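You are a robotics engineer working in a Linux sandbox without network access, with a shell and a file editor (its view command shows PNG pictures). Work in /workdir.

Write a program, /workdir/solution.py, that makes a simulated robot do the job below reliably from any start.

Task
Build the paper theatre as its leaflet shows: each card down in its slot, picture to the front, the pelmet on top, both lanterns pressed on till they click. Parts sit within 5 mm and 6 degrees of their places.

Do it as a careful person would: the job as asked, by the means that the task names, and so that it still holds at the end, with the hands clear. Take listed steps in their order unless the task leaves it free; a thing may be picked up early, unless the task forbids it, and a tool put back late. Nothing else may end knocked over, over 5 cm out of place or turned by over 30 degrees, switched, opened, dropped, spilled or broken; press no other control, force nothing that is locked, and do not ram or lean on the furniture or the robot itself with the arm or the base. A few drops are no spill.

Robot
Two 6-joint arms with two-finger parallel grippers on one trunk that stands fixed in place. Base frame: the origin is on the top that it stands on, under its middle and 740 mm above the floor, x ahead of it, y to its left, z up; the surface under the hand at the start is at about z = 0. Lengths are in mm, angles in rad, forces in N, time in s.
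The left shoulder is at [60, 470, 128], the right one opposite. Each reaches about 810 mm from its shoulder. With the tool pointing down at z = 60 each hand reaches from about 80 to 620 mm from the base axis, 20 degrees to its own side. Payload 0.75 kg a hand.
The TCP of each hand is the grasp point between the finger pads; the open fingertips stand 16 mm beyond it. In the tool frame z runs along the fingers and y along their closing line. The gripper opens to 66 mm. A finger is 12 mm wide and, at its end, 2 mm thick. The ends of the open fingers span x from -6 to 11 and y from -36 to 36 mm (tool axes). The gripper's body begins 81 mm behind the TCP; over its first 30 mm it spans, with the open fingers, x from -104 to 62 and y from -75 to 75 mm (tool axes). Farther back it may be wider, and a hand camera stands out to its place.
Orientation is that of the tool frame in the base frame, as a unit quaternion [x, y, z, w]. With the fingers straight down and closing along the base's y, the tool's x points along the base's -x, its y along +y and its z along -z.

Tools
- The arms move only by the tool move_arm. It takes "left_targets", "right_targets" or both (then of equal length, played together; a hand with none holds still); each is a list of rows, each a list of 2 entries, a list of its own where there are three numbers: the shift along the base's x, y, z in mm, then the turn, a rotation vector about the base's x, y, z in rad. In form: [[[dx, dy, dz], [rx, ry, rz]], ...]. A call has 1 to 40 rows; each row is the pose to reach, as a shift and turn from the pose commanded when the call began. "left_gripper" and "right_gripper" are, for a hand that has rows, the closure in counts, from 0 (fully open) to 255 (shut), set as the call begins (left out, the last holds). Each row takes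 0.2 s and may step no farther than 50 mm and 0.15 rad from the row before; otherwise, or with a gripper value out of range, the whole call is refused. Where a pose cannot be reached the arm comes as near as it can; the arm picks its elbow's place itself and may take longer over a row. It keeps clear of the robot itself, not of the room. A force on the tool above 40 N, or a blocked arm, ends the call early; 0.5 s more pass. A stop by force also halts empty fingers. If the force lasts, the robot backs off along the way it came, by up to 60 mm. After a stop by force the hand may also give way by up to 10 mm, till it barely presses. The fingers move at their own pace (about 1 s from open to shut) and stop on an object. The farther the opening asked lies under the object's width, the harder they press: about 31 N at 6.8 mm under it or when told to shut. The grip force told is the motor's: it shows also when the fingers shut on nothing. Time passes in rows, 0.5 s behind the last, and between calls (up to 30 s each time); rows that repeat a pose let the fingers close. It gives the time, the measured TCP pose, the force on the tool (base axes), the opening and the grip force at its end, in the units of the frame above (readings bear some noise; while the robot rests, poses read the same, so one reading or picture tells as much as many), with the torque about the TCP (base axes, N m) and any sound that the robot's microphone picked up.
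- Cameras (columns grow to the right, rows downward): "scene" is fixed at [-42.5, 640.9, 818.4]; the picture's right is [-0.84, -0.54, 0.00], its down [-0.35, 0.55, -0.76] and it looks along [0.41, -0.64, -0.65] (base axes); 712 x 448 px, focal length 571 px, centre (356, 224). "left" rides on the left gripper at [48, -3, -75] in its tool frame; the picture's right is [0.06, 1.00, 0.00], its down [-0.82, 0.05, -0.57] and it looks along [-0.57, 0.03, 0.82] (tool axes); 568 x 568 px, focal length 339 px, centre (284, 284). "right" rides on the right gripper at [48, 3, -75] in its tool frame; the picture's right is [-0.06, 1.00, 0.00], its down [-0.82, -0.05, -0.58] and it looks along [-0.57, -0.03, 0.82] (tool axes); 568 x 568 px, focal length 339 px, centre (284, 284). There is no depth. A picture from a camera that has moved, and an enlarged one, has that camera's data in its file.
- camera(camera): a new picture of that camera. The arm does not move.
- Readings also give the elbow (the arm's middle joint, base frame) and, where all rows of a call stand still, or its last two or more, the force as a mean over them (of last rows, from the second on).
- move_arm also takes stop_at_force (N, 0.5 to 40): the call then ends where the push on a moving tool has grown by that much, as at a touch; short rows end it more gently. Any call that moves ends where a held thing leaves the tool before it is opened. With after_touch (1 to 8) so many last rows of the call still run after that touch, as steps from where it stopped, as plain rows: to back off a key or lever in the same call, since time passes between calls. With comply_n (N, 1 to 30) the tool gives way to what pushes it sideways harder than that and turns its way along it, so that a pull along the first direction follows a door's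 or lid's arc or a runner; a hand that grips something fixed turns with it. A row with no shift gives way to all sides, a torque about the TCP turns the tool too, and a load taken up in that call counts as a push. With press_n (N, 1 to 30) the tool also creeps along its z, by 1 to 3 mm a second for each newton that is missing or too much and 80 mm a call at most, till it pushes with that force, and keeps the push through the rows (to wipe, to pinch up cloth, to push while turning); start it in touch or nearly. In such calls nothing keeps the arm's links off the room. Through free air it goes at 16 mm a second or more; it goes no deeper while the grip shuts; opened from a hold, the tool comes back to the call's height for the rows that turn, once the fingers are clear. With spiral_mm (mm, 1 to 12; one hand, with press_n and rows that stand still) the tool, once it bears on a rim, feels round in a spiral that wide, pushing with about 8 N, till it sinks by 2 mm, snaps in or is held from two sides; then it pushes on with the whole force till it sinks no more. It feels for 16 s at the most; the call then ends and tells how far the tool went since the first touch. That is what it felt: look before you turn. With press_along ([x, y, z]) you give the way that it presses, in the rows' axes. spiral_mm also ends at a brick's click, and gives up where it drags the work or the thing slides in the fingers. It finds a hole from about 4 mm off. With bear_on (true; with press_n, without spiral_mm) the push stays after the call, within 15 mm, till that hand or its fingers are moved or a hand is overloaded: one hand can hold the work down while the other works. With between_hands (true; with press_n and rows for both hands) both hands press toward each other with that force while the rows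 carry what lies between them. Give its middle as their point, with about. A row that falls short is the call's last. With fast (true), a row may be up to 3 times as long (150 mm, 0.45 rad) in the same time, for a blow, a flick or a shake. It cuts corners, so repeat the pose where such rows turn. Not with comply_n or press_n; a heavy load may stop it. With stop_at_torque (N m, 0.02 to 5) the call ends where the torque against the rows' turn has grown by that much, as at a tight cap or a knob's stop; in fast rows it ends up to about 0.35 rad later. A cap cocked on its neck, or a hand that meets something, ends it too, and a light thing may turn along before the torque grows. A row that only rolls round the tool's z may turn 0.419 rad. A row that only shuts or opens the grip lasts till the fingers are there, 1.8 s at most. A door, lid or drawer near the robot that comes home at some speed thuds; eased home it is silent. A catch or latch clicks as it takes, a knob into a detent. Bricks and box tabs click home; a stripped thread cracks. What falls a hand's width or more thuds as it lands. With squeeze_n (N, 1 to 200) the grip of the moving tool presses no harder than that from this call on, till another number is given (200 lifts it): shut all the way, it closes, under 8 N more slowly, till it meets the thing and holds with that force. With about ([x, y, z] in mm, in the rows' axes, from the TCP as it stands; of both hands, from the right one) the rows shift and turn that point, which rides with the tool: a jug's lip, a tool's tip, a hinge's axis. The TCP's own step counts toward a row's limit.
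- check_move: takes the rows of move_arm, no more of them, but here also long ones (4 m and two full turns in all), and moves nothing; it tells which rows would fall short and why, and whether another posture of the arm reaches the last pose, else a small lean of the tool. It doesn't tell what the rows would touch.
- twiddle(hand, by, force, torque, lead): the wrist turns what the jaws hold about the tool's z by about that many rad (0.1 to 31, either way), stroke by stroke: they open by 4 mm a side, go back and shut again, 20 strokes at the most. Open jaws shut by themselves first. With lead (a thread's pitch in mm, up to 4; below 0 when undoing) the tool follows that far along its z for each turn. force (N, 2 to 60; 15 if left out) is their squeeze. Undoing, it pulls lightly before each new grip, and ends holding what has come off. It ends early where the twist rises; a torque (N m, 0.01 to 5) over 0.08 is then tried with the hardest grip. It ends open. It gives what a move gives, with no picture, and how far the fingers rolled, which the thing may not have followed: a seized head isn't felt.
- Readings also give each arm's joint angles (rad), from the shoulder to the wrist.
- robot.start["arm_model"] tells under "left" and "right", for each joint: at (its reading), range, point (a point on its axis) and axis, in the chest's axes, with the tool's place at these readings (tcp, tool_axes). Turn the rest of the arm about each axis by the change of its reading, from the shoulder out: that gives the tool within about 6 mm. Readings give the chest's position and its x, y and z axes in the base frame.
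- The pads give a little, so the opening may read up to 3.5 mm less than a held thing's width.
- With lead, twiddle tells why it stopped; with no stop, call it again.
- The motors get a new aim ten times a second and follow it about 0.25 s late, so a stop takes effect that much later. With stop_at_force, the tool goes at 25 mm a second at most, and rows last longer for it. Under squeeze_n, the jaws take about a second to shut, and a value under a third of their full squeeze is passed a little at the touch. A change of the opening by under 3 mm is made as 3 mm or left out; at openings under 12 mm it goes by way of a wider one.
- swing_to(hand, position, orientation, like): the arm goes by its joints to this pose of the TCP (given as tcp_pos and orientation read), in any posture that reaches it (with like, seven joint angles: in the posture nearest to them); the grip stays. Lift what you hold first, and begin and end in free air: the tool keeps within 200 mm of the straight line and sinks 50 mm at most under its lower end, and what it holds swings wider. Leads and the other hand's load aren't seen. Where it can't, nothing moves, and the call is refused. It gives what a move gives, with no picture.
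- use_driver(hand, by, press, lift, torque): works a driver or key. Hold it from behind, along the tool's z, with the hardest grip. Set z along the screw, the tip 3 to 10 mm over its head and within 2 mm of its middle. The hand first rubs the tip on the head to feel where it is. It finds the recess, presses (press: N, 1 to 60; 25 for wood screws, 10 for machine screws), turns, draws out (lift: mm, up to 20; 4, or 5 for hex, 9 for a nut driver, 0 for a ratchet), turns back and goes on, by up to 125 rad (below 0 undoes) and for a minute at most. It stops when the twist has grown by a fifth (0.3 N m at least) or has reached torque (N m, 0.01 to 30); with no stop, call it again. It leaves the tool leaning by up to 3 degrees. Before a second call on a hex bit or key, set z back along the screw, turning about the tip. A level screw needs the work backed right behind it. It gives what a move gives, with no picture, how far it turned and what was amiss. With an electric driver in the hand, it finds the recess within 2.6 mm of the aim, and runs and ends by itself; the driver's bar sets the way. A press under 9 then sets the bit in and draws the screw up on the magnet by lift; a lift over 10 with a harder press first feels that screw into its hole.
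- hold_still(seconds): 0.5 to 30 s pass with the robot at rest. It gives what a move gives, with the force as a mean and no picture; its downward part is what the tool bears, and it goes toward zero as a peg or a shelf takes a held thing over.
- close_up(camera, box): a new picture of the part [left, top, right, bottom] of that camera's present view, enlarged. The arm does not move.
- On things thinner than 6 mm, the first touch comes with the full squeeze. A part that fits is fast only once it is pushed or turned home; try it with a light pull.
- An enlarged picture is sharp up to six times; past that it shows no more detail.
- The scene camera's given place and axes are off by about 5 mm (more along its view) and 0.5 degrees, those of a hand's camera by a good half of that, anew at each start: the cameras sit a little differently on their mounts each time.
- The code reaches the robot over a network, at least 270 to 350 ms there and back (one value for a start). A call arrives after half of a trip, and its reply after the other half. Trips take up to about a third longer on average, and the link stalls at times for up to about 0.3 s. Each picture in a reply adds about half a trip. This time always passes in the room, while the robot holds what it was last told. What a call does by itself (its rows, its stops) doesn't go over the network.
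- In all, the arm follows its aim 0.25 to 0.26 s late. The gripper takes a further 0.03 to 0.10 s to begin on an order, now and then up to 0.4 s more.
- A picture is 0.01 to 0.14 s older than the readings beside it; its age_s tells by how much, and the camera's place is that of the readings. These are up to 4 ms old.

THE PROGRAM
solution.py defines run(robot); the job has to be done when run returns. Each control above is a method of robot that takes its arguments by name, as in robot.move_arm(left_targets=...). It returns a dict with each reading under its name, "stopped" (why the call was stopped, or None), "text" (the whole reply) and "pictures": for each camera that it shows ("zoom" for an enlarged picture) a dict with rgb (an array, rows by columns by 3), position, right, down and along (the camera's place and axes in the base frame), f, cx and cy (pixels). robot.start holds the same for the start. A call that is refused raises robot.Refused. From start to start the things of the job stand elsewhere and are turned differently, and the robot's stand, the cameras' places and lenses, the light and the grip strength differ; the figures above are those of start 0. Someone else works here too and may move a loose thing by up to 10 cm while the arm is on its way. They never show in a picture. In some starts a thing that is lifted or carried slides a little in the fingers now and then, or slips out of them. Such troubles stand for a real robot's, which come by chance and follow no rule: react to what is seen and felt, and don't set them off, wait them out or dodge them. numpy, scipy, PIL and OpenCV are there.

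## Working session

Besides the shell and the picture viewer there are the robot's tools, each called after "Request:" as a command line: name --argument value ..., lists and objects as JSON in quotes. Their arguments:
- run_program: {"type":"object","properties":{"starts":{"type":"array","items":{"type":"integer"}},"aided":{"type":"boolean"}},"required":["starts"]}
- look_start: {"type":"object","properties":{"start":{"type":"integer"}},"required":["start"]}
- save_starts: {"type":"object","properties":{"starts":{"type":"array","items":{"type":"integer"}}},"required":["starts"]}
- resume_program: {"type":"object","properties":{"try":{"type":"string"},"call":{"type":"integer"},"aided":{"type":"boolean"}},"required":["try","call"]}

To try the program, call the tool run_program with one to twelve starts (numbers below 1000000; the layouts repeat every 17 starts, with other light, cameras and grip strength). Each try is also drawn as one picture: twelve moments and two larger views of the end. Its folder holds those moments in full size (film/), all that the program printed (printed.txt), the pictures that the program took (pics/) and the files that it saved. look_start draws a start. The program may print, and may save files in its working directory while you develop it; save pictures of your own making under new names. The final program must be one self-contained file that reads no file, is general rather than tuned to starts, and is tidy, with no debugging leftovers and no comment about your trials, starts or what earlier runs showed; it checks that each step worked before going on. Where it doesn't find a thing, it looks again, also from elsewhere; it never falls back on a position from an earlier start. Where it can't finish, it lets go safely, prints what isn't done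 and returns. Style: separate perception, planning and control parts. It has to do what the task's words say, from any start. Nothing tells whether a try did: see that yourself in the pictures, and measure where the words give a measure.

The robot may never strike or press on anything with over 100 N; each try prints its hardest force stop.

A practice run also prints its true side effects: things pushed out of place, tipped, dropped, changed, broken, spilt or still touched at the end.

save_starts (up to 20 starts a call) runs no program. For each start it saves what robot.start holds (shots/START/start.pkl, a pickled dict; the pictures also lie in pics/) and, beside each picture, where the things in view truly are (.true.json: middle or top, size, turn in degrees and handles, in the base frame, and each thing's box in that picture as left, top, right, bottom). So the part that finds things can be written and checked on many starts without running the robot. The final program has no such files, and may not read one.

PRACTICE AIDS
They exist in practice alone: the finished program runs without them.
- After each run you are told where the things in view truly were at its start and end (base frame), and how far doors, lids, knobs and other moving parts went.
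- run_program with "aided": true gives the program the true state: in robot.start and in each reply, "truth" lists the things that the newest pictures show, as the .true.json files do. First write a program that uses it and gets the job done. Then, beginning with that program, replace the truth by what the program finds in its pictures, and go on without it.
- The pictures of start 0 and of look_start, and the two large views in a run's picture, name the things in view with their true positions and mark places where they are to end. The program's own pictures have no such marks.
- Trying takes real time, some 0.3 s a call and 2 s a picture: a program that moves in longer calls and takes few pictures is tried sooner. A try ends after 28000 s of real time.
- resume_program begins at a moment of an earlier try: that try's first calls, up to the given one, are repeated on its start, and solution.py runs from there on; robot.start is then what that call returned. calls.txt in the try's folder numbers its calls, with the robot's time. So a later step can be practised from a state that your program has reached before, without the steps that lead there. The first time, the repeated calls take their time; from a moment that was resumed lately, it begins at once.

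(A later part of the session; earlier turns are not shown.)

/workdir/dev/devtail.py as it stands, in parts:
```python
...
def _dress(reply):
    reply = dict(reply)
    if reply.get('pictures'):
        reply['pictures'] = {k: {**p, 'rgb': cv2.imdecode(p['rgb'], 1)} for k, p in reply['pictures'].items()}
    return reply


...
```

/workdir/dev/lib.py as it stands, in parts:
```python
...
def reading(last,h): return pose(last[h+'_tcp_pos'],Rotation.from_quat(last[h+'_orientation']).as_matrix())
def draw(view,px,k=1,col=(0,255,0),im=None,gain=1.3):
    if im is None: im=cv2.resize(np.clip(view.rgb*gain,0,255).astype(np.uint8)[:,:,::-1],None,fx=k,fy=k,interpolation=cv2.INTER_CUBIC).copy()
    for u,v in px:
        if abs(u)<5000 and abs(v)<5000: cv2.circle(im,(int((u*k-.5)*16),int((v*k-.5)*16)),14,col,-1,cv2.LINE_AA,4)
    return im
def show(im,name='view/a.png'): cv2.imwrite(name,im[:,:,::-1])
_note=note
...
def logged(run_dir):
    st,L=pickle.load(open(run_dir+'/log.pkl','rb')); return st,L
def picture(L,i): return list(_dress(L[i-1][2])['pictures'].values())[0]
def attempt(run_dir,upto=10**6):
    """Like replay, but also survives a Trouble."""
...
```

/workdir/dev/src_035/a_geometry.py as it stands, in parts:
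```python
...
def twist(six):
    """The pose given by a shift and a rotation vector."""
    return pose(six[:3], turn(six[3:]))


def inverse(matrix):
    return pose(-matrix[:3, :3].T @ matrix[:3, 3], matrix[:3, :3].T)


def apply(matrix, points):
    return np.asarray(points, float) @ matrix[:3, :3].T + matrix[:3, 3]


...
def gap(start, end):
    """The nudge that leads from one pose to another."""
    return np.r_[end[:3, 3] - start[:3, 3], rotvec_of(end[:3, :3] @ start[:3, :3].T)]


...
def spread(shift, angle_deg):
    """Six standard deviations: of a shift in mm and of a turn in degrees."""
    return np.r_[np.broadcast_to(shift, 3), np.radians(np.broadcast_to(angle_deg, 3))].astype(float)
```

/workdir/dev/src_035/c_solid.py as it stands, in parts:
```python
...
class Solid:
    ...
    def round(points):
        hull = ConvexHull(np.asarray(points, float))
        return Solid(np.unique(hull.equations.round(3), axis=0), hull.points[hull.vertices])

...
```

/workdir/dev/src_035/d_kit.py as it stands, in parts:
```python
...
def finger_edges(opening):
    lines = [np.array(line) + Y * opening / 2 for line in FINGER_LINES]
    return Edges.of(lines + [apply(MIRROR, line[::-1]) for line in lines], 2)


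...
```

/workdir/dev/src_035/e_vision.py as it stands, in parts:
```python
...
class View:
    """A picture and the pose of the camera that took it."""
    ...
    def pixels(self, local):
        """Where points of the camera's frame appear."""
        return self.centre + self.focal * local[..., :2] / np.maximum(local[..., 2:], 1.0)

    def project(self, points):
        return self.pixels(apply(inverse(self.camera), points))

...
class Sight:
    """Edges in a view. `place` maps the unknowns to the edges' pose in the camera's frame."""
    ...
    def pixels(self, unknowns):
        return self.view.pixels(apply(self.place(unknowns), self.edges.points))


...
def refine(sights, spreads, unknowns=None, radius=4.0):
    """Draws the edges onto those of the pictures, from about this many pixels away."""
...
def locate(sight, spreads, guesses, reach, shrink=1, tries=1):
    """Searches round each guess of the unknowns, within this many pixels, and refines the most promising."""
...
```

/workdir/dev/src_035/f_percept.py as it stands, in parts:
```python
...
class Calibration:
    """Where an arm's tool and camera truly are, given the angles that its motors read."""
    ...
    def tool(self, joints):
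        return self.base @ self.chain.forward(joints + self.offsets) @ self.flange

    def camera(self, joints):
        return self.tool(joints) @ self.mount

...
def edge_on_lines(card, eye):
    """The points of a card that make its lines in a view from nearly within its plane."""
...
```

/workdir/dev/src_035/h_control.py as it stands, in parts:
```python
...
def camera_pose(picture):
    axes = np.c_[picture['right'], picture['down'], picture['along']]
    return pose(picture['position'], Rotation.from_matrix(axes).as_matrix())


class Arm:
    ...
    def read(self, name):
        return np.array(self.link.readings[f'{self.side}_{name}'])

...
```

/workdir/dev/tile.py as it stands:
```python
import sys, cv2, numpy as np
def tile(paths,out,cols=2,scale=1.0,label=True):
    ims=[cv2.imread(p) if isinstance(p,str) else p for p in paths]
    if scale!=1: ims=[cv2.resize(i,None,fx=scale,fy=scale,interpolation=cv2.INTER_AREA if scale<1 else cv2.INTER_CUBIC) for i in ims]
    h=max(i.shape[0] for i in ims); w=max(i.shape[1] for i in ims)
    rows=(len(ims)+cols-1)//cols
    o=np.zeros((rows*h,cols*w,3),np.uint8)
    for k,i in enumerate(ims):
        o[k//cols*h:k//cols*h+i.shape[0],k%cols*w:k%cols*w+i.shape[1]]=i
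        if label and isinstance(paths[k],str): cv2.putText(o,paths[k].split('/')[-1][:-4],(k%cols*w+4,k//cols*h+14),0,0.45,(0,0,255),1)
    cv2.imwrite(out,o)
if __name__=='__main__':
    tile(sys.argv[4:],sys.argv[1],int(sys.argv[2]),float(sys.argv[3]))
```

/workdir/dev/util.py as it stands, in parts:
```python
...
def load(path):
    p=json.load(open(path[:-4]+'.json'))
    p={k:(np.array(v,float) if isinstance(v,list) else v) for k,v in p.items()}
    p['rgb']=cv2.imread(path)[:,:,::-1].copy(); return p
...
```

View /workdir/runs/035_start65/film.png

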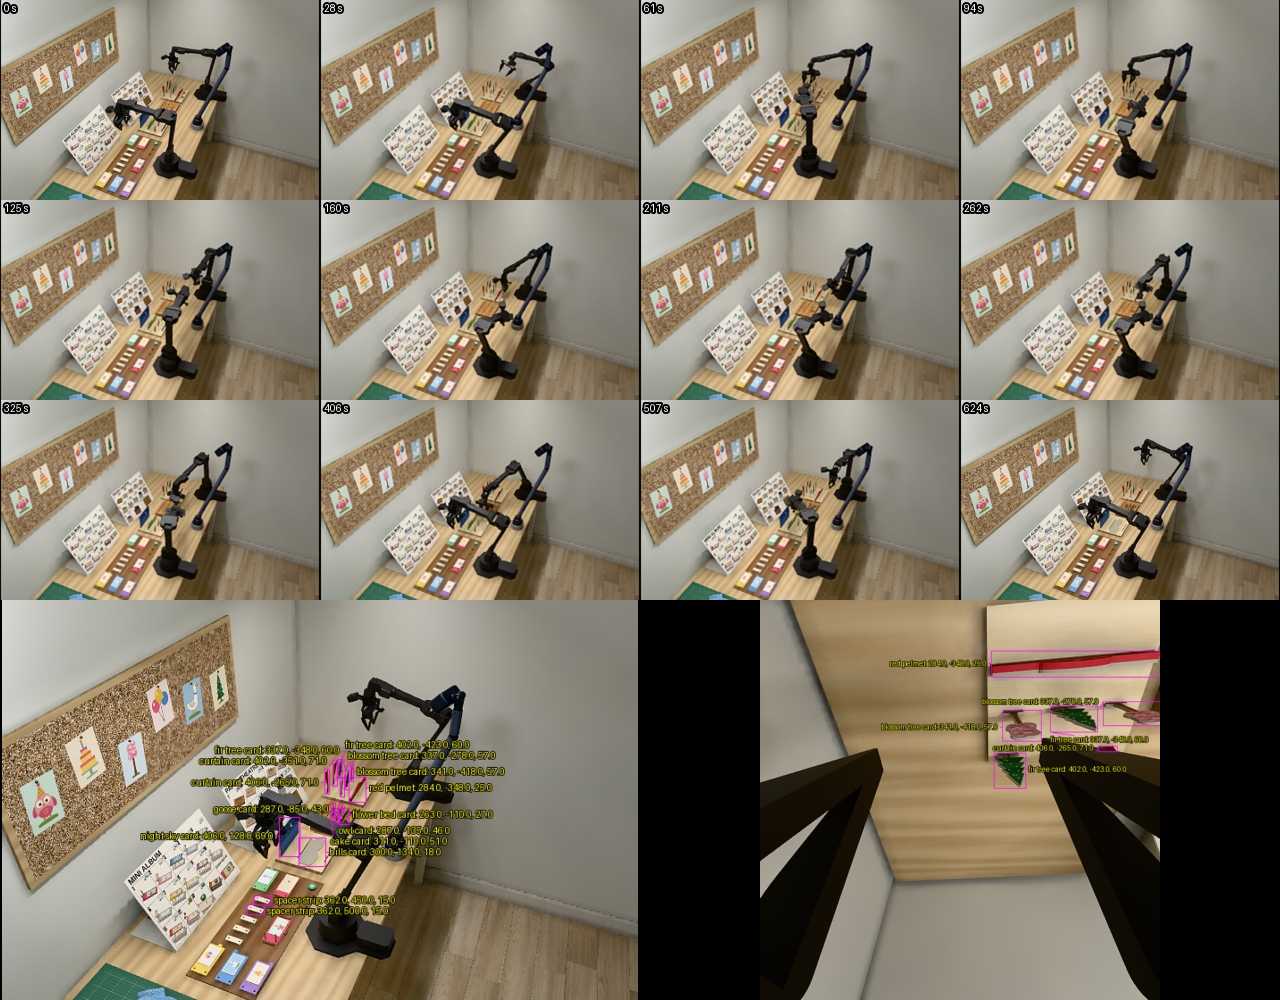

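```bash
cd /workdir && cat > /tmp/sl.py <<'EOF'
exec(open('/workdir/dev/lib.py').read())
for d in sorted(glob.glob('runs/0[23]*_start*')):
    try: st,L=logged(d)
    except Exception: continue
    for i,e in enumerate(L):
        r=e[2]
        if isinstance(r,dict) and r.get('stopped') and 'left the tool' in r['stopped']:
            h='left' if 'left_targets' in e[1] else 'right'
            prev=[x[2] for x in L[:i] if 'left_tcp_pos' in x[2]][-3:]
            print(d,i+1,h,r['stopped'][:20],'clock',r['clock'],'tcp',[p[h+'_tcp_pos'] for p in prev],'->',r[h+'_tcp_pos'],'w',prev[-1][h+'_gripper_width'],r[h+'_gripper_width'],r.get('heard'),'rows z',[round(x[0][2]) for x in e[1][h+'_targets']][:6])
EOF
python3 /tmp/sl.py; ls runs | grep -c start; ls -d runs/*_start28; cat dev/slides.py
```

```text
runs/024_start14 118 right stopped in row 4 (ri clock 241.7 tcp [[237.8, -65.9, 58.6], [238.0, -66.3, 54.9], [238.2, -65.0, 54.1]] -> [238.1, -62.4, 55.1] w 8.1 7.0 snap rows z [0, 0, 0, 0, 0, 0]
runs/024_start14 234 right stopped in row 3 (ri clock 429.0 tcp [[239.4, -133.6, 54.7], [238.3, -131.5, 53.6], [238.2, -131.9, 53.3]] -> [238.9, -132.9, 67.4] w 8.5 6.7 None rows z [23, 31, 38]
runs/024_start15 138 right stopped in row 3 (ri clock 275.8 tcp [[234.6, -73.7, 59.9], [235.9, -73.7, 57.8], [236.1, -73.5, 56.6]] -> [236.0, -74.0, 70.9] w 8.8 8.0 None rows z [25, 32, 40]
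runs/024_start2 160 right stopped in row 3 (ri clock 300.5 tcp [[229.9, -10.4, 60.6], [230.2, -10.6, 59.3], [230.4, -9.4, 58.5]] -> [229.6, -9.9, 68.6] w 8.6 6.8 None rows z [28, 36, 43]
runs/024_start5 240 right stopped in row 3 (ri clock 417.4 tcp [[180.0, -86.7, 61.6], [180.6, -85.7, 58.6], [180.5, -85.6, 57.7]] -> [180.4, -86.0, 70.6] w 7.9 6.6 None rows z [22, 30, 37]
runs/024_start6 143 right stopped in row 5 (ri clock 283.5 tcp [[236.1, -118.7, 57.7], [235.6, -118.0, 57.5], [235.5, -116.4, 56.6]] -> [234.8, -126.7, 71.2] w 10.9 8.1 None rows z [15, 26, 38, 49, 49]
runs/030_start27 106 right stopped in row 2 (ri clock 227.9 tcp [[182.5, -14.7, 60.5], [182.5, -14.3, 60.2], [182.2, -14.0, 59.9]] -> [182.7, -14.7, 59.7] w 8.1 7.0 snap rows z [-1, -1]
runs/030_start28 623 right stopped in row 5 (ri clock 1085.4 tcp [[286.7, -342.6, 41.2], [286.6, -342.8, 40.7], [287.1, -345.2, 58.3]] -> [288.3, -348.6, 171.2] w 9.9 0.0 None rows z [29, 58, 87, 116, 144, 135]
runs/030_start29 81 right stopped in row 2 (ri clock 191.3 tcp [[242.1, -72.7, 61.3], [242.1, -72.3, 57.3], [242.3, -72.1, 56.6]] -> [242.1, -72.4, 56.2] w 8.1 7.2 snap rows z [-1, -1]
runs/030_start31 82 right stopped in row 2 (ri clock 188.9 tcp [[238.3, -66.8, 54.6], [238.3, -66.3, 54.3], [238.2, -65.8, 54.1]] -> [239.3, -65.3, 54.2] w 8.2 8.6 snap rows z [-1, -1]
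runs/033_start39 87 right stopped in row 2 (ri clock 202.7 tcp [[181.7, -17.5, 58.9], [181.9, -17.2, 58.6], [181.9, -16.9, 58.4]] -> [182.4, -15.8, 61.0] w 8.8 8.0 snap rows z [-1, -1]
runs/033_start44 120 right stopped in row 2 (ri clock 259.8 tcp [[182.0, -15.3, 60.8], [182.3, -15.0, 60.3], [182.5, -14.7, 59.7]] -> [183.0, -15.5, 59.3] w 8.4 11.5 snap rows z [-1, -1]
runs/035_start63 152 right stopped in row 2 (ri clock 305.6 tcp [[241.9, -141.8, 56.9], [241.9, -141.5, 56.4], [242.0, -141.2, 56.2]] -> [241.9, -139.8, 57.6] w 8.4 4.3 snap rows z [-1, -1]
runs/035_start65 303 left stopped in row 4 (le clock 583.4 tcp [[329.1, 176.4, 64.0], [329.6, 176.9, 63.3], [329.5, 176.1, 80.3]] -> [332.3, 177.3, 156.1] w 2.0 0.0 None rows z [22, 44, 67, 89, 76, 76]
107
runs/030_start28
import glob,re,sys,numpy as np,pickle
np.set_printoptions(precision=1,suppress=True,linewidth=200)
num=lambda t:[float(x) for x in re.findall(r'-?\d+\.?\d*',t)]
n=0
for d in sorted(sum((glob.glob(f'runs/{r}_start*') for r in sys.argv[1:]),[])):
    try: L=[re.match(r'\[(\d+)\]\s+(.*)',l) for l in open(d+'/notes.txt')]
    except FileNotFoundError: continue
    L=[(int(m[1]),m[2]) for m in L if m]; first=False;k=0
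    for i,(c,t) in enumerate(L):
        if t.startswith('plan '): w=t.split(); name=' '.join(w[1:w.index('tilt')]) if 'tilt' in w else t[:20]
        if t.startswith('gripped'): first=True;k+=1;g=num(t)
        if t.startswith('held') and first:
            first=False; v=num(t); n+=1
            if np.hypot(*v[1:3])>3.6 or abs(v[3])>3.5: print(d[5:],k,name,np.array(v),'grip',np.array(g))
        if 'left the tool' in t or 'slipped' in t: print(d[5:],k,name,t[:90])
print(n,'carries')
```

```bash
cd /workdir && awk -F'[][]' '$2>=96 && $2<=125' runs/035_start66/notes.txt | cut -c1-150; echo; awk '/plan owl/{p=1} /plan cake/{p=0} p' runs/035_start66/notes.txt | cut -c1-110 | tail -n +9
```

```text
[98]   lantern [ 278.25 -396.66   24.  ] [-0.98  0.17  0.  ] -0.44
[98]   lantern [ 278.92 -373.19   24.  ] [-0.99  0.12  0.  ] -0.37
[98]   lantern [ 230.18 -318.35   24.  ] [ 0.44 -0.9   0.  ] 0.45
[98]   lantern [ 344.89 -350.22   23.  ] [0. 0. 1.] -0.60
[98]   lantern [ 280.03 -280.16   24.  ] [-0.99 -0.15  0.  ] -0.46
[98]   lantern [ 405.7  -282.29   24.  ] [-0.43  0.9   0.  ] 0.04
[102] plan lantern right tilt 37.70 0.00
[102] righting [ 176.05 -210.96    2.07] [-0.   -0.26  0.97]
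[105]   sighted [ 1.13 -0.07  0.  ] 0.79
[107]     lower [ 0.11 -0.65 22.76] 0.00 [ 1.1 -1.   6.6]
[108]     lower [-0.52 -0.74 19.65] 0.00 [ 1.1 -0.1  8. ]
[109]     lower [ 0.24 -0.13 16.13] 0.00 [ 1.2 -0.5  8. ]
[110]     lower [ 0.07 -0.37 13.5 ] 0.36 [ 1.1 -0.1  8.3]
[111]     lower [-0.3  -0.27 10.57] 0.44 [1.7 0.5 8.3]
[112]     lower [-0.41  0.04  7.76] 0.63 [1.  0.  8.5]
[113]     lower [ 0.23 -0.05  4.25] 0.00 [-0.1  1.3  7.8]
[114]     lower [0.29 0.22 2.2 ] 0.96 [-0.1 -1.2 11.9]
[115]     lower [0.57 0.31 2.16] 3.92 [-3.8 -6.  23.1]
[116] gripped 22.40 [ 2.44  0.76 -1.4  -0.48 -0.51 -0.21]
[116] FAULT the lantern is not where it was 
[120]   lantern [ 221.44 -320.13   24.  ] [1.   0.02 0.  ] 0.27
[120]   lantern [ 284.19 -351.98   24.  ] [-0.99  0.15  0.  ] -0.39
[122]   lantern [ 298.65 -396.69   23.  ] [0. 0. 1.] -0.66
[122]   lantern [ 281.41 -375.04   24.  ] [-1.    0.07  0.  ] -0.49
[122]   lantern [ 223.68 -319.89   24.  ] [ 0.4  -0.92  0.  ] 0.91
[122]   lantern [ 289.65 -351.57   24.  ] [0.04 1.   0.  ] -0.40
[122]   lantern [ 281.99 -328.33   24.  ] [-0.99 -0.12  0.  ] -0.51
[122]   lantern [ 281.95 -281.27   24.  ] [-0.97 -0.25  0.  ] -0.57
[122] plan lantern right tilt 35.00 0.00
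[122] righting [ 176.05 -210.96    2.07] [-0.   -0.26  0.97]
[125]   sighted [1.76 0.82 0.  ] 0.78

[264]     lower [ 0.26  0.54 10.28] 0.00 [1.3 0.2 7.7]
[265]     lower [0.26 0.34 6.07] 0.00 [ 2.  -0.2  6.9]
[266]     lower [ 0.65 -0.06  2.48] 0.00 [1.1 0.4 7.7]
[267]     lower [-0.16  0.08 -0.28] 0.00 [ 1.4 -0.6  6.4]
[268] gripped 2.50 [ 2.38  0.33  2.15 -0.11 -1.26  0.45]
[271]   plane [ 1.83 -1.23  1.49] 0.36 240
[272]   stage [ 0.42 -0.64 -0.53  0.01  0.22  0.04] 0.92 250
[274]   stage [ 0.37  0.72  0.58 -0.17 -0.12  0.29] 0.95 105
[275]   held [-0.01 -0.87  0.1   1.25  0.    0.  ] 0.72
[276]     trim [ 1.46 -0.29  2.93 -0.28 -0.47 -0.09]
[277]     trim [ 1.14 -0.38  2.66 -0.25 -0.45 -0.02]
[278]     trim [ 0.49 -0.62  2.   -0.19 -0.53 -0.  ]
[279]     lower [ 1.65 -0.05  6.09] 0.00 [  9.1 -16.6  -0.4]
[280]     lower [ 2.59 -0.79  6.24] 0.00 [ 10.2 -16.8   3.2]
[281]     lower [ 2.83 -1.71  6.62] 0.00 [  8.8 -13.8   5.9]
[282]     lower [ 2.83 -2.55  6.44] 6.31 [  9.2 -14.    8.1]
[283]     lower [ 2.86 -3.    6.44] 12.80 [  9.  -13.6  11.8]
[284]     stroke [0.5  1.06 1.52]
[285]     stroke [-0.6   2.1   1.43]
[286]     stroke [-0.8   2.21  1.39]
[287]     stroke [-0.15 -0.16  0.75]
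[288]     stroke [-0.54 -0.88  0.66]
[289]     stroke [-1.47  0.29  0.43]
[292]   plane [1.47 1.94 1.83] 0.44 161
[293]   stage [ 0.07  0.38 -0.21  0.02  0.16 -0.05] 0.93 253
[295]   stage [ 0.14  0.28  0.59 -0.12 -0.1   0.3 ] 0.97 97
[296]   held [ 0.01  2.62  0.19  4.59 -0.01 -0.  ] 0.75
[297]     trim [ 1.85 -0.34  3.01 -0.59 -0.41  0.23]
[298]     trim [ 1.43 -0.43  2.7  -0.49 -0.38  0.13]
[299]     trim [-0.61 -0.7   2.02 -0.39 -0.34  0.02]
[300]     trim [-2.54 -2.03  1.75 -0.44 -0.37 -0.06]
[301]     trim [-1.56 -1.49  1.29 -0.52 -0.26 -0.02]
[302]     trim [ 0.79 -0.15  0.76 -0.33 -0.23  0.06]
[303]     trim [ 0.79 -0.14  0.46 -0.32 -0.23  0.06]
[304]     trim [ 0.07 -0.33  0.17 -0.33 -0.23  0.05]
[305]     lower [ 0.57 -0.98  8.93] 0.00 [  8.7 -15.8  -0.7]
[306]     lower [ 1.31 -1.71  8.04] 0.00 [  6.4 -10.3   1.6]
[307]     lower [ 1.3  -1.61  6.29] 0.00 [ 6.  -9.9  4.8]
[308]     lower [ 1.6  -3.12  6.31] 0.00 [  7.7 -10.8   6.5]
[309]     lower [ 1.73 -4.02  6.2 ] 6.39 [  8.1 -13.2   8.8]
[310]     lower [ 1.66 -3.99  6.29] 12.96 [  8.1 -14.4  10.1]
[311]     stroke [-0.22 -0.08  0.84]
[312]     stroke [-1.14  2.34  0.9 ]
[313]     stroke [-0.81  2.54  0.86]
[314]     stroke [ 0.25 -0.32  0.59]
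[315]     stroke [ 0.18 -0.73  0.56]
[316]     stroke [-0.54  1.25  0.47]
[319]   plane [ 0.2  -0.91 -0.83] 0.43 147
[320]   stage [-0.16  0.5  -0.31 -0.01  0.13  0.07] 0.92 253
[322]   stage [ 0.26  0.51  0.99 -0.13 -0.07  0.19] 0.99 89
[323]   held [-0.    2.41  0.22  3.56 -0.   -0.  ] 0.82
[324]     trim [ 0.53  0.18 -0.61 -0.01  0.1   0.18]
[325]     lower [-0.18 -0.58  8.09] 0.00 [ 4.7 -8.6 -1.2]
[326]     lower [ 0.44 -1.35  8.58] 0.00 [ 6.1 -9.7  1. ]
[327]     lower [ 0.57 -2.1   8.2 ] 0.00 [ 4.3 -5.7  4. ]
[328]     lower [ 0.67 -1.34  5.62] 0.00 [0.7 0.1 5.2]
[329]     lower [ 0.25 -2.78  5.21] 0.00 [ 1.9 -3.4  7.4]
[330]     lower [ 0.31 -2.76  3.94] 4.94 [ 0.9 -1.1 10.6]
[331]     lower [ 0.99 -2.96  3.67] 9.61 [ 3.1 -6.  13.5]
[332]     stroke [-1.32 -1.25 -1.53]
[333]     stroke [-1.61  2.84 -5.91]
[334]     lower [-1.34  2.97  5.01] 5.89 [ 1.3 -3.8 13.3]
[335]     lower [-1.06  2.8   0.74] 7.63 [-5.3  7.1 14.2]
[336]   held [ 0.   -2.1   0.91 -3.02 -0.   -0.  ] 0.83
[336]   home [-1.14  1.42  2.25 -6.15 -0.29  0.55]
[339]   stage [ 0.15  0.84 -0.39  0.06  0.16 -0.34] 0.93 203
[340] placed owl [-1.02 -0.22  1.18 -0.1   0.48  0.25] 0.95
[340]   home [-1.02 -0.22  1.18 -0.1   0.48  0.25]
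```

```bash
cd /workdir && head -12 runs/035_start66/notes.txt | cut -c1-150; grep 'plan \|plane\|gripped' runs/035_start66/notes.txt | cut -c1-100 | tail -n +9; for s in 52 56 57 58 59 60 61 62 63 64 65; do grep 'calibrate left' runs/035_start$s/notes.txt; done
```

```text
[18] calibrate right [ 303.79 -114.59   22.  ] [2.58 4.32 2.87 2.05 3.59 2.   2.95]
[33] calibrate left [ 318.02 -104.28   22.  ] [ 5.52  5.53  7.91  6.51 10.03  7.18  5.06]
[35]   stage [-0.11 -0.26  0.25 -0.01  0.03  0.01] 0.97 369
[37] rack 0 [325.79 124.28  15.57] 0.77
[39] rack 1 [ 318.99 -352.87   16.15] 0.79
[41]   lantern [ 278.41 -422.82   24.  ] [-0.97  0.24  0.  ] -0.43
[41]   lantern [ 244.17 -385.23   23.  ] [0. 0. 1.] 0.71
[41]   lantern [ 279.55 -377.21   24.  ] [-1.    0.06  0.  ] -0.37
[41]   lantern [ 279.49 -377.33   24.  ] [-1.    0.05  0.  ] -0.36
[41]   lantern [ 280.41 -352.42   24.  ] [-1.  0.  0.] -0.05
[41]   lantern [ 230.3  -318.51   24.  ] [ 0.4  -0.92  0.  ] 0.60
[41]   lantern [ 294.32 -351.45   24.  ] [0.01 1.   0.  ] -0.33
[194] plan flower bed right tilt 32.00 77.00
[202] gripped 2.00 [-1.74  0.38  0.67  0.42 -0.12 -0.15]
[205]   plane [-0.5  -0.89  0.28] 0.52 258
[223] plan goose right tilt 24.00 77.00
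[233] gripped 2.20 [-1.69  0.98  1.61  0.31 -0.36 -0.18]
[236]   plane [-0.37  0.25 -1.23] 0.59 143
[252] plan owl left tilt 40.00 118.40
[268] gripped 2.50 [ 2.38  0.33  2.15 -0.11 -1.26  0.45]
[271]   plane [ 1.83 -1.23  1.49] 0.36 240
[292]   plane [1.47 1.94 1.83] 0.44 161
[319]   plane [ 0.2  -0.91 -0.83] 0.43 147
[340] plan cake left tilt 32.00 113.70
[356] gripped 2.60 [ 1.53  1.21  1.56  0.21 -0.92  0.32]
[359]   plane [ 1.17 -0.66 -0.63] 0.31 260
[384] plan hills left tilt 40.00 124.50
[397] gripped 3.20 [-0.13  1.21 -1.94  0.99  1.34  1.81]
[400]   plane [ 1.97 -1.44  0.09] 0.38 229
[420]   plane [0.5  0.52 0.51] 0.36 244
[437]   plane [-0.13 -0.31 -0.34] 0.35 247
[459] plan fir tree right tilt 0.00 144.50
[477] gripped 2.50 [ 0.47  0.17  0.49  0.19 -0.34 -0.21]
[480]   plane [-0.4  -0.29 -1.15] 0.53 155
[496] plan fir tree right tilt 0.00 175.80
[513] gripped 2.30 [-0.23 -0.31  0.96 -0.04 -0.43 -0.56]
[516]   plane [-0.46 -0.37 -0.69] 0.48 162
[531] plan blossom tree right tilt 0.00 155.80
[544] gripped 2.30 [ 0.02  0.06  1.02  0.42 -0.48 -0.14]
[547]   plane [-0.4  -0.23 -0.57] 0.52 162
[570] plan blossom tree right tilt 0.00 155.80
[584] gripped 2.30 [ 0.15  0.08  1.35  0.02 -0.23 -0.65]
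[587]   plane [-0.34 -0.14 -0.28] 0.47 140
[602] plan night sky left tilt 40.00 155.80
[614] gripped 2.10 [-0.34  0.24  2.49  0.12 -0.82  0.03]
[617]   plane [ 1.8  -0.91 -0.03] 0.50 284
[638]   plane [ 0.3   0.38 -0.02] 0.47 277
[657]   plane [ 0.03 -0.26 -0.03] 0.53 276
[679] plan left curtain right tilt 8.00 174.00
[695] gripped 2.20 [-0.2  -0.38  0.18 -0.6   1.45 -0.48]
[698]   plane [-0.46 -0.08 -0.69] 0.59 211
[717] plan right curtain right tilt 0.00 178.00
[733] gripped 2.20 [ 0.22 -0.2  -0.47 -0.66  1.36 -0.65]
[736]   plane [-0.46 -0.12 -0.57] 0.56 216
[752] plan pelmet right tilt 0.00 178.00
[767] gripped 10.30 [-0.74  0.35  0.69  0.2  -0.58 -0.45]
[33] calibrate left [ 297.09 -113.9    22.  ] [6.59 5.47 4.01 6.16 5.6  8.97 3.65]
[35] calibrate left [241.2  -62.94  22.  ] [3.89 6.1  5.17 4.53 7.44 6.97 4.95]
[32] calibrate left [ 297.7  -165.32   22.  ] [7.6  4.53 4.76 2.68 7.   2.9  6.26]
[34] calibrate left [296.8  -59.34  22.  ] [3.99 4.56 4.94 3.47 3.77 8.76 3.95]
[34] calibrate left [283.65 -66.39  22.  ] [ 4.19  2.06  6.2   7.23  6.34  4.65 11.76]
[32] calibrate left [ 256.44 -109.48   22.  ] [6.61 4.5  8.1  6.61 8.35 5.2  3.41]
[35] calibrate left [235.47 -64.06  22.  ] [4.7  4.94 7.99 5.02 7.14 4.75 3.91]
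[33] calibrate left [ 301.75 -105.6    22.  ] [5.62 4.81 3.8  5.1  6.78 7.19 3.6 ]
[33] calibrate left [ 288.49 -116.89   22.  ] [7.85 5.87 7.94 5.63 7.81 7.83 5.22]
[34] calibrate left [ 255.01 -111.06   22.  ] [5.28 5.32 3.99 6.35 4.   5.21 3.81]
[33] calibrate left [ 284.37 -122.61   22.  ] [8.22 3.6  5.19 5.14 5.43 6.41 4.79]
```

```bash
cd /workdir && cat > /tmp/m66.py <<'EOF'
exec(open('/workdir/dev/lib.py').read())
ims=[]
_lm=Calibration.learn_mount
def lm(self,view,opening):
    m0=self.mount; ok=_lm(self,view,opening)
    print(len(_LOG),'mount',ok,gap(np.eye(4),inverse(m0)@self.mount)*[1,1,1,57,57,57],opening)
    px=view.pixels(apply(inverse(self.mount),finger_edges(opening).points))
    ims.append(draw(view,px,1.5)); return ok
Calibration.learn_mount=lm
_fp=find_plane
def find_plane(view,card,tool,hold,solids):
    h,s=_fp(view,card,tool,hold,solids)
    if len(_LOG) in (271,359):
        w=tool@h
        im=draw(view,view.project(apply(w,edge_on_lines(card,apply(inverse(w),view.camera[:3,3])))[::6]),3)
        im=draw(view,view.project(apply(tool,finger_edges(2.5).points)),3,(0,0,255),im)
        ims.append(im[400:400+852,420:420+852])
    return h,s
b=attempt('runs/035_start66',360)
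cv2.imwrite('view/a.png',np.vstack([np.hstack(ims[:2]),np.hstack(ims[2:4])]))
EOF
python3 /tmp/m66.py
```

```text
5 mount True [ 2.06 -0.84  1.13 -0.17 -0.41  0.04] 66.0
20 mount True [-0.18 -2.7  11.47 -0.37 -1.22  0.5 ] 66.0
```

View /workdir/view/a.png

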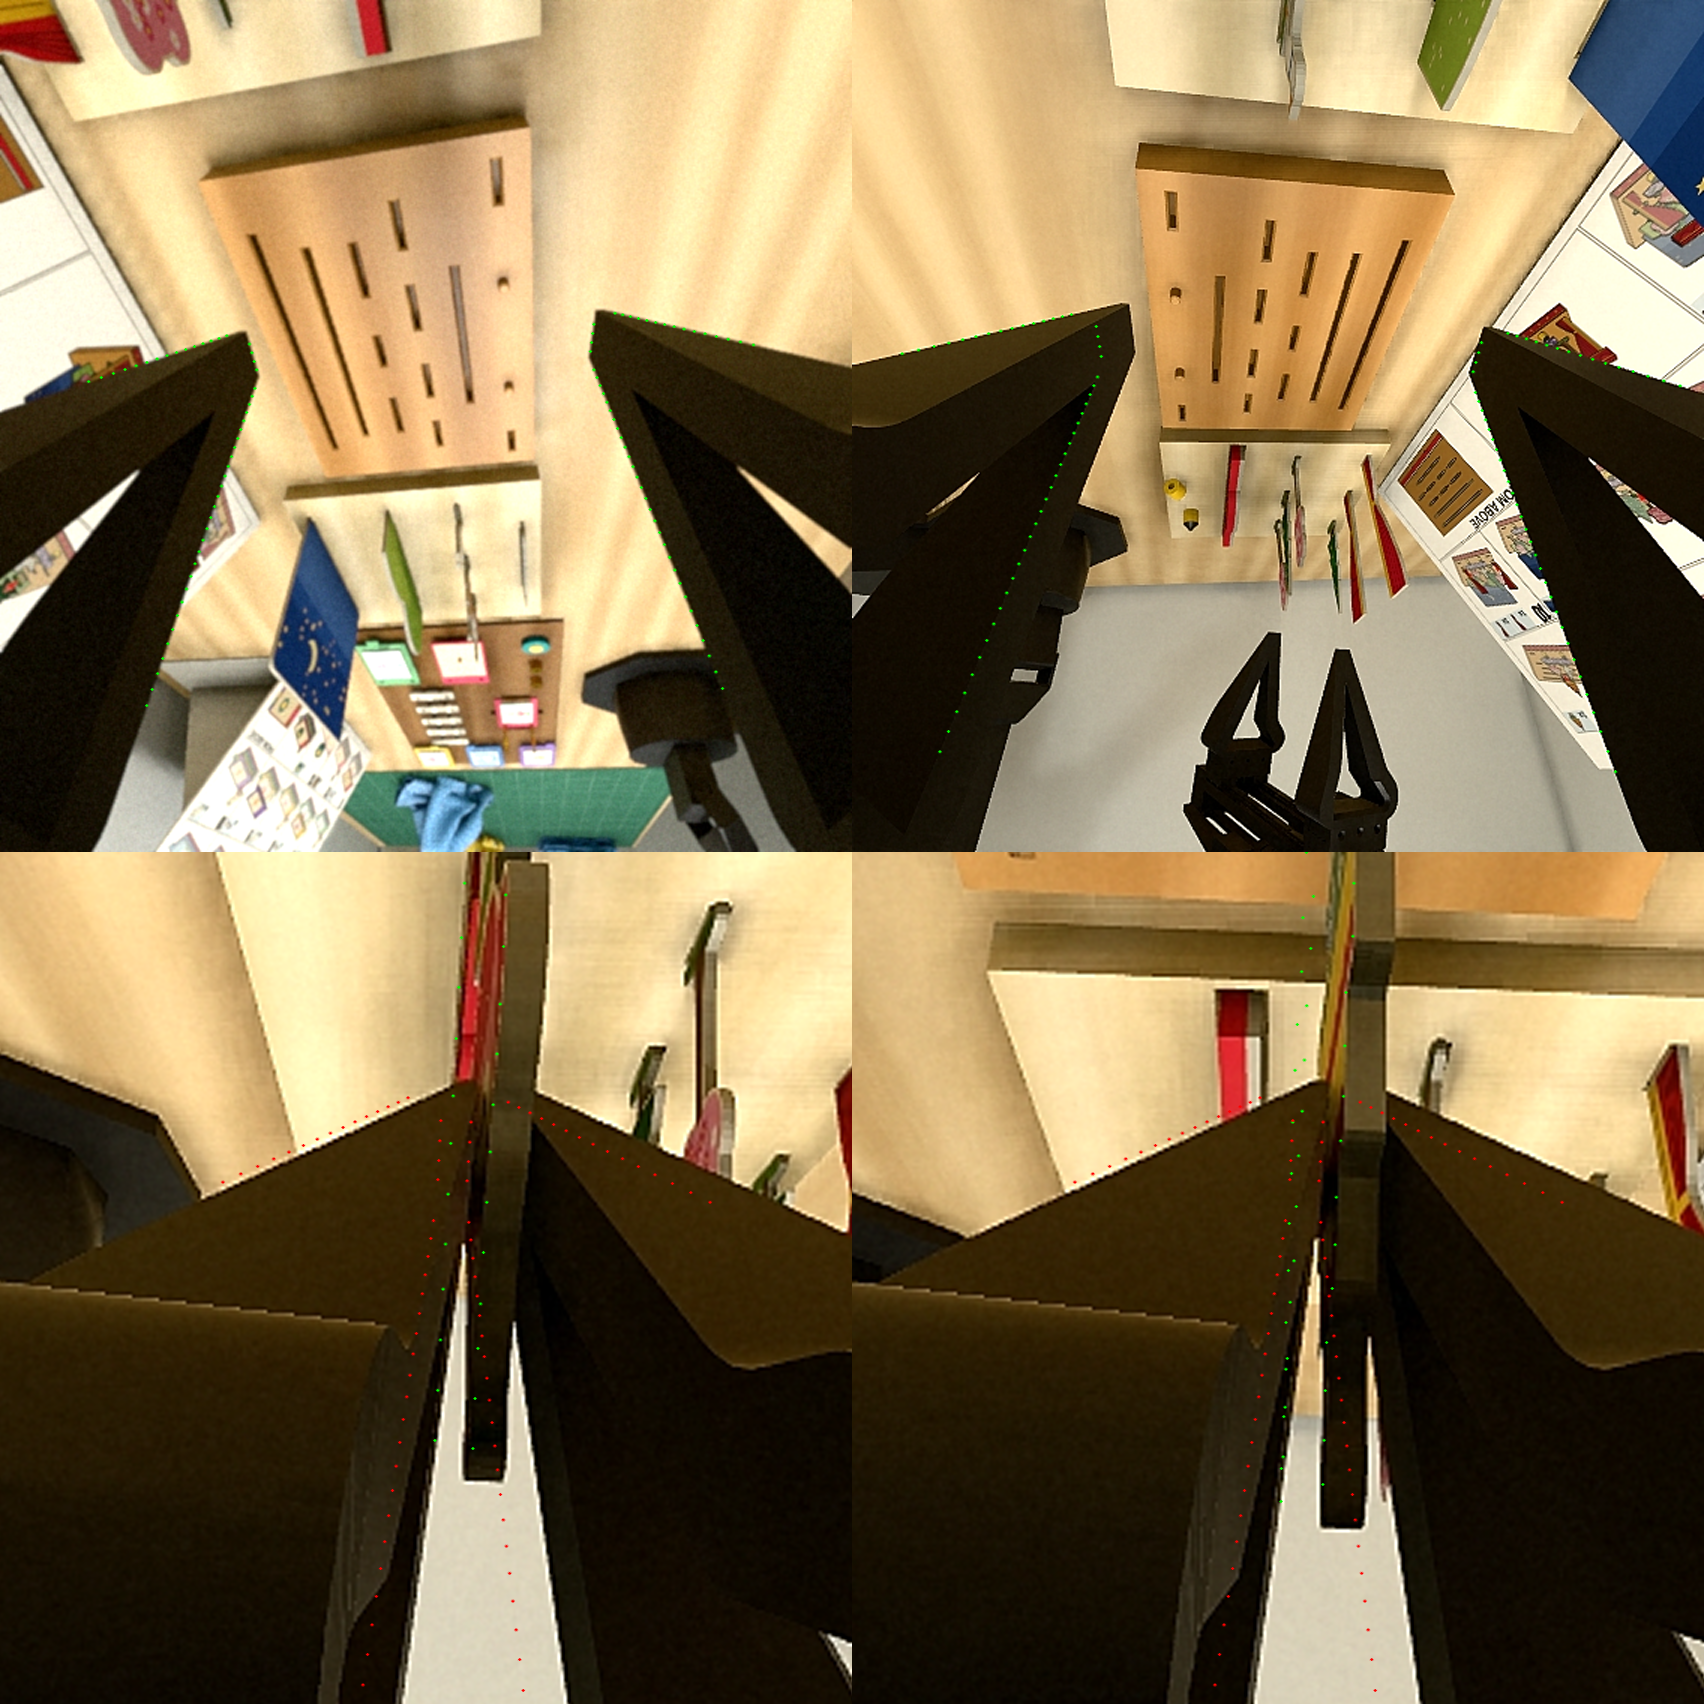

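```bash
cd /workdir && cat > /tmp/mt.py <<'EOF'
exec(open('/workdir/dev/lib.py').read())
import time
data=[]
for d in sorted(glob.glob('runs/03[0345]_start*')):
    try: st,L=logged(d)
    except Exception: continue
    st=_dress(st)
    for h in ('right','left'):
        mount=inverse(reading(st,h))@camera_pose(st['pictures'][h])
        last=st; pics=[]
        for i,e in enumerate(L[:40]):
            if 'left_tcp_pos' in e[2]: last=e[2]
            if e[0]=='camera' and e[1]['camera']==h: pics.append((i+1,picture(L,i+1),last[h+'_gripper_width']))
        data.append((d,h,mount,pics[:5]))
pickle.dump(data,open('/tmp/mounts.pkl','wb'))
print(len(data))
EOF
python3 /tmp/mt.py; cat > /tmp/mt2.py <<'EOF'
exec(open('/workdir/dev/lib.py').read())
import time
data=pickle.load(open('/tmp/mounts.pkl','rb'))
t0=time.time()
for d,h,mount,pics in data:
    row=[]
    for i,p,o in pics[1:4] if h=='right' else pics[:3]:
        view=View(p,None)
        sight=Sight(view,finger_edges(o),lambda error: inverse(mount@twist(error)))
        f0=refine([sight],spread([2,2,4],0.3),radius=14)
        f1=locate(sight,spread([2,2,4],0.3),[np.r_[0,0,z,0,0,0] for z in range(-12,13,2)],30,tries=2)
        row.append((f0,f1))
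    u0=np.array([f.unknowns for f,_ in row]); u1=np.array([f.unknowns for _,f in row])
    flag=np.abs(u0[0]-u1[0])[:3].max()>0.5 or min(f.shares[0] for _,f in row)<0.85 or np.ptp(u1,axis=0)[:3].max()>0.6
    print(d[5:],h,'old',np.array([f.shares[0] for f,_ in row]),'new',np.array([f.shares[0] for _,f in row]),u1[0]*[1,1,1,57,57,57],'ptp %.2f'%np.ptp(u1,axis=0)[:3].max(),'diff %.2f'%np.abs(u0[0]-u1[0])[:3].max()) if flag else None
print(time.time()-t0)
EOF
python3 /tmp/mt2.py
```

```text
92
030_start25 right old [0.97 0.93 0.96] new [0.97 0.93 0.96] [ 0.06  0.91  2.22 -0.21 -0.41 -0.03] ptp 0.84 diff 0.00
030_start27 right old [0.97 0.99 0.91] new [0.97 0.99 0.91] [-0.21 -2.47 -2.7  -0.03 -0.26  0.07] ptp 1.07 diff 0.00
030_start28 left old [0.9  0.84 0.98] new [0.9  0.84 0.98] [ 0.79 -1.44 -1.69  0.05  0.23 -0.02] ptp 0.10 diff 0.00
030_start30 right old [0.99 0.95 0.91] new [0.99 0.95 0.91] [ 1.28  0.73 -2.15  0.14  0.01  0.24] ptp 0.93 diff 0.00
030_start31 left old [0.74 0.85 0.94] new [0.9  0.85 0.94] [ 1.24  1.75  8.7   0.23 -0.04  0.2 ] ptp 0.21 diff 5.62
030_start32 right old [1.   0.95 0.97] new [1.   0.95 0.97] [-0.48  2.74  1.83 -0.36 -0.08  0.09] ptp 0.76 diff 0.00
030_start33 right old [0.98 0.98 0.95] new [0.98 0.98 0.95] [ 0.74  0.28 -3.09 -0.04 -0.29 -0.22] ptp 1.04 diff 0.00
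030_start36 right old [0.97 0.99 0.97] new [0.97 0.99 0.97] [ 3.01  0.68  1.16  0.01 -0.51 -0.22] ptp 0.78 diff 0.00
033_start34 right old [0.98 0.93 0.94] new [0.98 0.93 0.94] [ 2.38 -0.11  1.6   0.09 -0.22 -0.16] ptp 1.00 diff 0.00
033_start35 right old [0.98 0.94 0.99] new [0.98 0.94 0.99] [ 1.96  2.32  1.79  0.13 -0.24 -0.27] ptp 0.82 diff 0.01
033_start37 right old [0.98 0.92 0.95] new [0.98 0.92 0.95] [-0.64  0.73  1.83 -0.02 -0.17 -0.2 ] ptp 0.82 diff 0.00
033_start37 left old [0.94 0.78 0.99] new [0.94 0.78 0.99] [ 0.53  1.59 -0.35 -0.09  0.06 -0.21] ptp 0.13 diff 0.00
033_start41 right old [0.93 0.95 0.94] new [0.94 0.96 0.94] [ 3.74  0.1   1.22  0.1  -0.23  0.14] ptp 0.83 diff 0.03
033_start42 right old [0.95 0.93 0.93] new [0.95 0.93 0.93] [-0.82 -3.    4.96 -0.12 -0.6  -0.04] ptp 0.93 diff 0.00
033_start43 left old [0.93 0.78 0.91] new [0.93 0.78 0.91] [ 0.39 -0.63  1.46  0.07 -0.01 -0.04] ptp 0.22 diff 0.00
033_start44 right old [0.97 0.95 0.94] new [0.97 0.95 0.94] [ 2.49 -2.89 -2.15  0.09 -0.02  0.09] ptp 1.03 diff 0.00
033_start53 right old [0.98 0.98 0.94] new [0.98 0.98 0.94] [ 0.02  1.16  3.86  0.12 -0.24  0.35] ptp 0.83 diff 0.00
034_start37 right old [0.98 0.91 0.93] new [0.98 0.91 0.93] [-0.64  0.72  1.84 -0.02 -0.17 -0.2 ] ptp 0.88 diff 0.00
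034_start37 left old [0.94 0.78 0.99] new [0.94 0.78 0.99] [ 0.53  1.58 -0.36 -0.1   0.06 -0.21] ptp 0.11 diff 0.00
034_start49 right old [0.97 0.92 0.99] new [0.97 0.92 0.99] [ 3.54 -0.18  0.74 -0.01 -0.36 -0.07] ptp 0.66 diff 0.00
034_start50 right old [0.98 0.95 0.95] new [0.98 0.95 0.95] [ 1.88  1.4  -0.37  0.02 -0.43  0.02] ptp 0.88 diff 0.00
034_start51 right old [0.99 0.94 0.99] new [0.99 0.94 0.99] [-0.28  1.92  2.73  0.01 -0.48  0.02] ptp 0.79 diff 0.00
034_start52 right old [0.98 0.9  1.  ] new [0.98 0.9  1.  ] [ 2.08  1.65  0.68 -0.02 -0.23 -0.27] ptp 0.80 diff 0.00
034_start54 right old [0.99 0.96 1.  ] new [0.99 0.96 1.  ] [ 1.89  0.63 -0.47 -0.31 -0.21 -0.13] ptp 0.81 diff 0.00
034_start59 right old [0.98 0.86 0.98] new [0.98 0.85 0.98] [ 2.15  3.13  3.03 -0.13 -0.28  0.06] ptp 0.72 diff 0.00Traceback (most recent call last):
  File "/tmp/mt2.py", line 14, in <module>
    flag=np.abs(u0[0]-u1[0])[:3].max()>0.5 or min(f.shares[0] for _,f in row)<0.85 or np.ptp(u1,axis=0)[:3].max()>0.6
                ~~^^^
IndexError: index 0 is out of bounds for axis 0 with size 0
```

```bash
cd /workdir && sed -i 's/^for d,h,mount,pics in data:/for d,h,mount,pics in [x for x in data if len(x[3])>3 and "035" in x[0]]:/' /tmp/mt2.py && python3 /tmp/mt2.py | grep -v 'right.*diff 0.0'; grep -n 'PECK\|SLIDE\|peg\|held\|stage' runs/035_start60/notes.txt | head -48 | cut -c1-130
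```

```text
035_start64 left old [0.86 0.98 0.93] new [0.92 0.98 0.93] [ 1.28  0.36 10.85 -0.17 -0.79  0.68] ptp 9.86 diff 9.74
035_start65 left old [0.94 0.84 0.91] new [0.94 0.84 0.91] [-2.2   0.23  4.69 -0.21  0.12 -0.24] ptp 0.19 diff 0.00
035_start66 left old [0.93 0.68 0.93] new [0.91 0.86 0.93] [-5.23  0.07  2.37 -0.37 -0.05 -0.42] ptp 0.07 diff 9.10
8.890588283538818
3:[34]   stage [-0.43  0.18  0.43 -0.05 -0.01  0.03] 1.00 336
27:[60]   stage [ 0.07 -0.16  1.18 -0.23  0.05 -0.05] 1.00 376
28:[62]   stage [-0.63 -0.28  0.44 -0.    0.04  0.01] 0.98 121
29:[63]   peg [ 0.06 -0.42] 1.00
30:[63]   held [-0.6  -0.5  -1.09 -3.1   0.    0.  ] 0.89
34:[67] PECK [-0.36 -0.31  3.11] [-0.07  0.3  -2.  ] [1.8 2.7 9.4]
36:[71]   stage [-0.51  0.13  0.85 -0.17  0.08 -0.03] 1.00 378
37:[73]   stage [-0.39  0.26  0.44  0.02 -0.   -0.02] 0.95 121
38:[74]   peg [ 0.43 -0.07] 0.96
39:[74]   held [-0.06 -1.51  0.42 -7.39  0.    0.  ] 0.90
44:[81] PECK [-0.56 -1.11  0.44] [-0.32 -0.58 -1.9 ] [ 1.5 -0.4  6.8]
46:[85]   stage [ 0.15 -0.12  0.92 -0.2   0.12  0.37] 0.99 383
47:[87]   stage [-0.87 -0.71  0.47 -0.01  0.01 -0.18] 0.95 124
48:[88]   peg [ 0.09 -0.25] 0.96
49:[88]   held [-0.11 -0.47  0.45 -2.02  0.    0.  ] 0.89
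54:[94] PECK [-0.67 -1.16  0.39] [-0.91 -1.27 -0.39] [-0.8 -5.   9.3]
55:[95]   SLIDE [-0.91 -1.17 -0.39] [-1.2 -5.3 10.7]
56:[96]   SLIDE [-0.83 -1.11 -0.42] [-5.5 -9.9  8. ]
58:[99]   held [ 0.37  3.43 -5.58 -2.12  0.    0.  ] 0.92
60:[102]   stage [-0.4  -0.64  0.49 -0.2   0.14  0.07] 1.00 391
61:[104]   stage [ 0.09 -0.17  0.72  0.05 -0.05 -0.17] 0.93 135
62:[105]   peg [ 0.2  -0.15] 0.92
63:[105]   held [-0.35 -4.06  5.97  0.36  0.    0.  ] 0.85
69:[112] PECK [0.97 0.14 1.03] [ 0.56 -0.19 -0.88] [1.6 3.3 7.6]
72:[116]   held [ 0.09  3.28 -6.39 -5.66  0.    0.  ] 0.91
74:[119]   stage [-0.42 -0.26  0.21 -0.15  0.17  0.31] 1.00 391
75:[121]   stage [-0.22 -0.84  0.46 -0.01  0.06 -0.11] 0.98 127
76:[122]   peg [ 0.18 -0.21] 1.00
77:[122]   held [-0.16 -5.24  6.19 -0.99  0.    0.  ] 0.87
83:[128] PECK [0.22 0.84 2.54] [ 0.39  1.22 -1.79] [ 1.2  1.3 10.3]
85:[132]   stage [-0.08  0.07  0.18 -0.13  0.17  0.02] 1.00 379
86:[134]   stage [-0.11 -0.71  0.62  0.05 -0.03 -0.1 ] 0.95 106
87:[135]   peg [ 0.19 -0.23] 0.83
88:[135]   held [ 0.03 -1.68  0.4  -6.28  0.    0.  ] 0.86
93:[141] PECK [-0.45 -0.83  0.68] [-0.35 -0.07 -1.34] [ 0.9 -1.7  7.2]
95:[144]   held [ 0.05  4.63 -4.3   0.05  0.    0.  ] 0.88
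97:[147]   stage [-0.55 -0.27  0.19 -0.13  0.16  0.22] 1.00 392
98:[149]   stage [-0.06 -1.05  0.54  0.01  0.01 -0.11] 0.92 118
99:[150]   peg [ 0.15 -0.21] 0.83
100:[150]   held [ 0.04 -4.62  4.18 -1.1   0.    0.  ] 0.83
106:[158] PECK [-0.42 -0.71  0.75] [-0.43 -1.16 -0.9 ] [0.2 2.3 8.8]
107:[159]   SLIDE [-0.37 -1.15 -0.92] [0.7 4.4 8.8]
108:[160]   SLIDE [-0.29 -1.19 -0.89] [ 1.5  6.1 12. ]
109:[163]   stage [-0.01 -0.02  0.15 -0.12  0.15 -0.02] 1.00 382
110:[165]   stage [ 0.21 -0.9   0.58  0.01  0.   -0.12] 0.95 106
111:[166]   peg [ 0.11 -0.18] 0.83
112:[166]   held [0.   0.14 0.04 0.79 0.   0.  ] 0.84
117:[172] PECK [-0.56 -0.32 -0.07] [-0.61 -0.25 -1.03] [0.2 3.3 7.5]
```

```bash
cd /workdir && cat > /tmp/mt3.py <<'EOF'
exec(open('/workdir/dev/lib.py').read())
data=pickle.load(open('/tmp/mounts.pkl','rb'))
D=[];S=[]
for d,h,mount,pics in [x for x in data if len(x[3])>3]:
    pics=pics[1:] if h=='right' else pics
    fits=[]
    for n in (1,2,3,4):
        view=View({**pics[0][1],'rgb':np.mean([p['rgb'] for _,p,_ in pics[:n]],axis=0)},None)
        sight=Sight(view,finger_edges(pics[n-1][2]),lambda error: inverse(mount@twist(error)))
        fits.append(locate(sight,spread([2,2,4],0.3),[np.r_[0,0,z,0,0,0] for z in range(-12,13,2)],30,tries=2))
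    u=np.array([f.unknowns for f in fits]); D.append(u[-1]-u[0]); S.append(fits[-1].shares[0])
    if np.abs(u-u[-1])[:,:3].max()>0.6 or S[-1]<0.9: print(d[5:],h,np.array([f.shares[0] for f in fits]),np.abs(u-u[-1])[:,:3].max(1),u[-1]*[1,1,1,57,57,57],[p[2] for p in pics])
print(np.median(D,axis=0)*[1,1,1,57,57,57],np.sort(S)[:8])
EOF
python3 /tmp/mt3.py
```

```text
035_start64 left [0.92 1.   1.   1.  ] [9.73 0.13 0.04 0.  ] [-3.46  3.41  1.12 -0.15  0.26 -0.09] [66.0, 66.0, 66.0, 66.0, 66.0]
[-0.04 -0.02  0.01 -0.01  0.02 -0.  ] [0.98 0.99 1.   1.   1.   1.   1.   1.  ]
```

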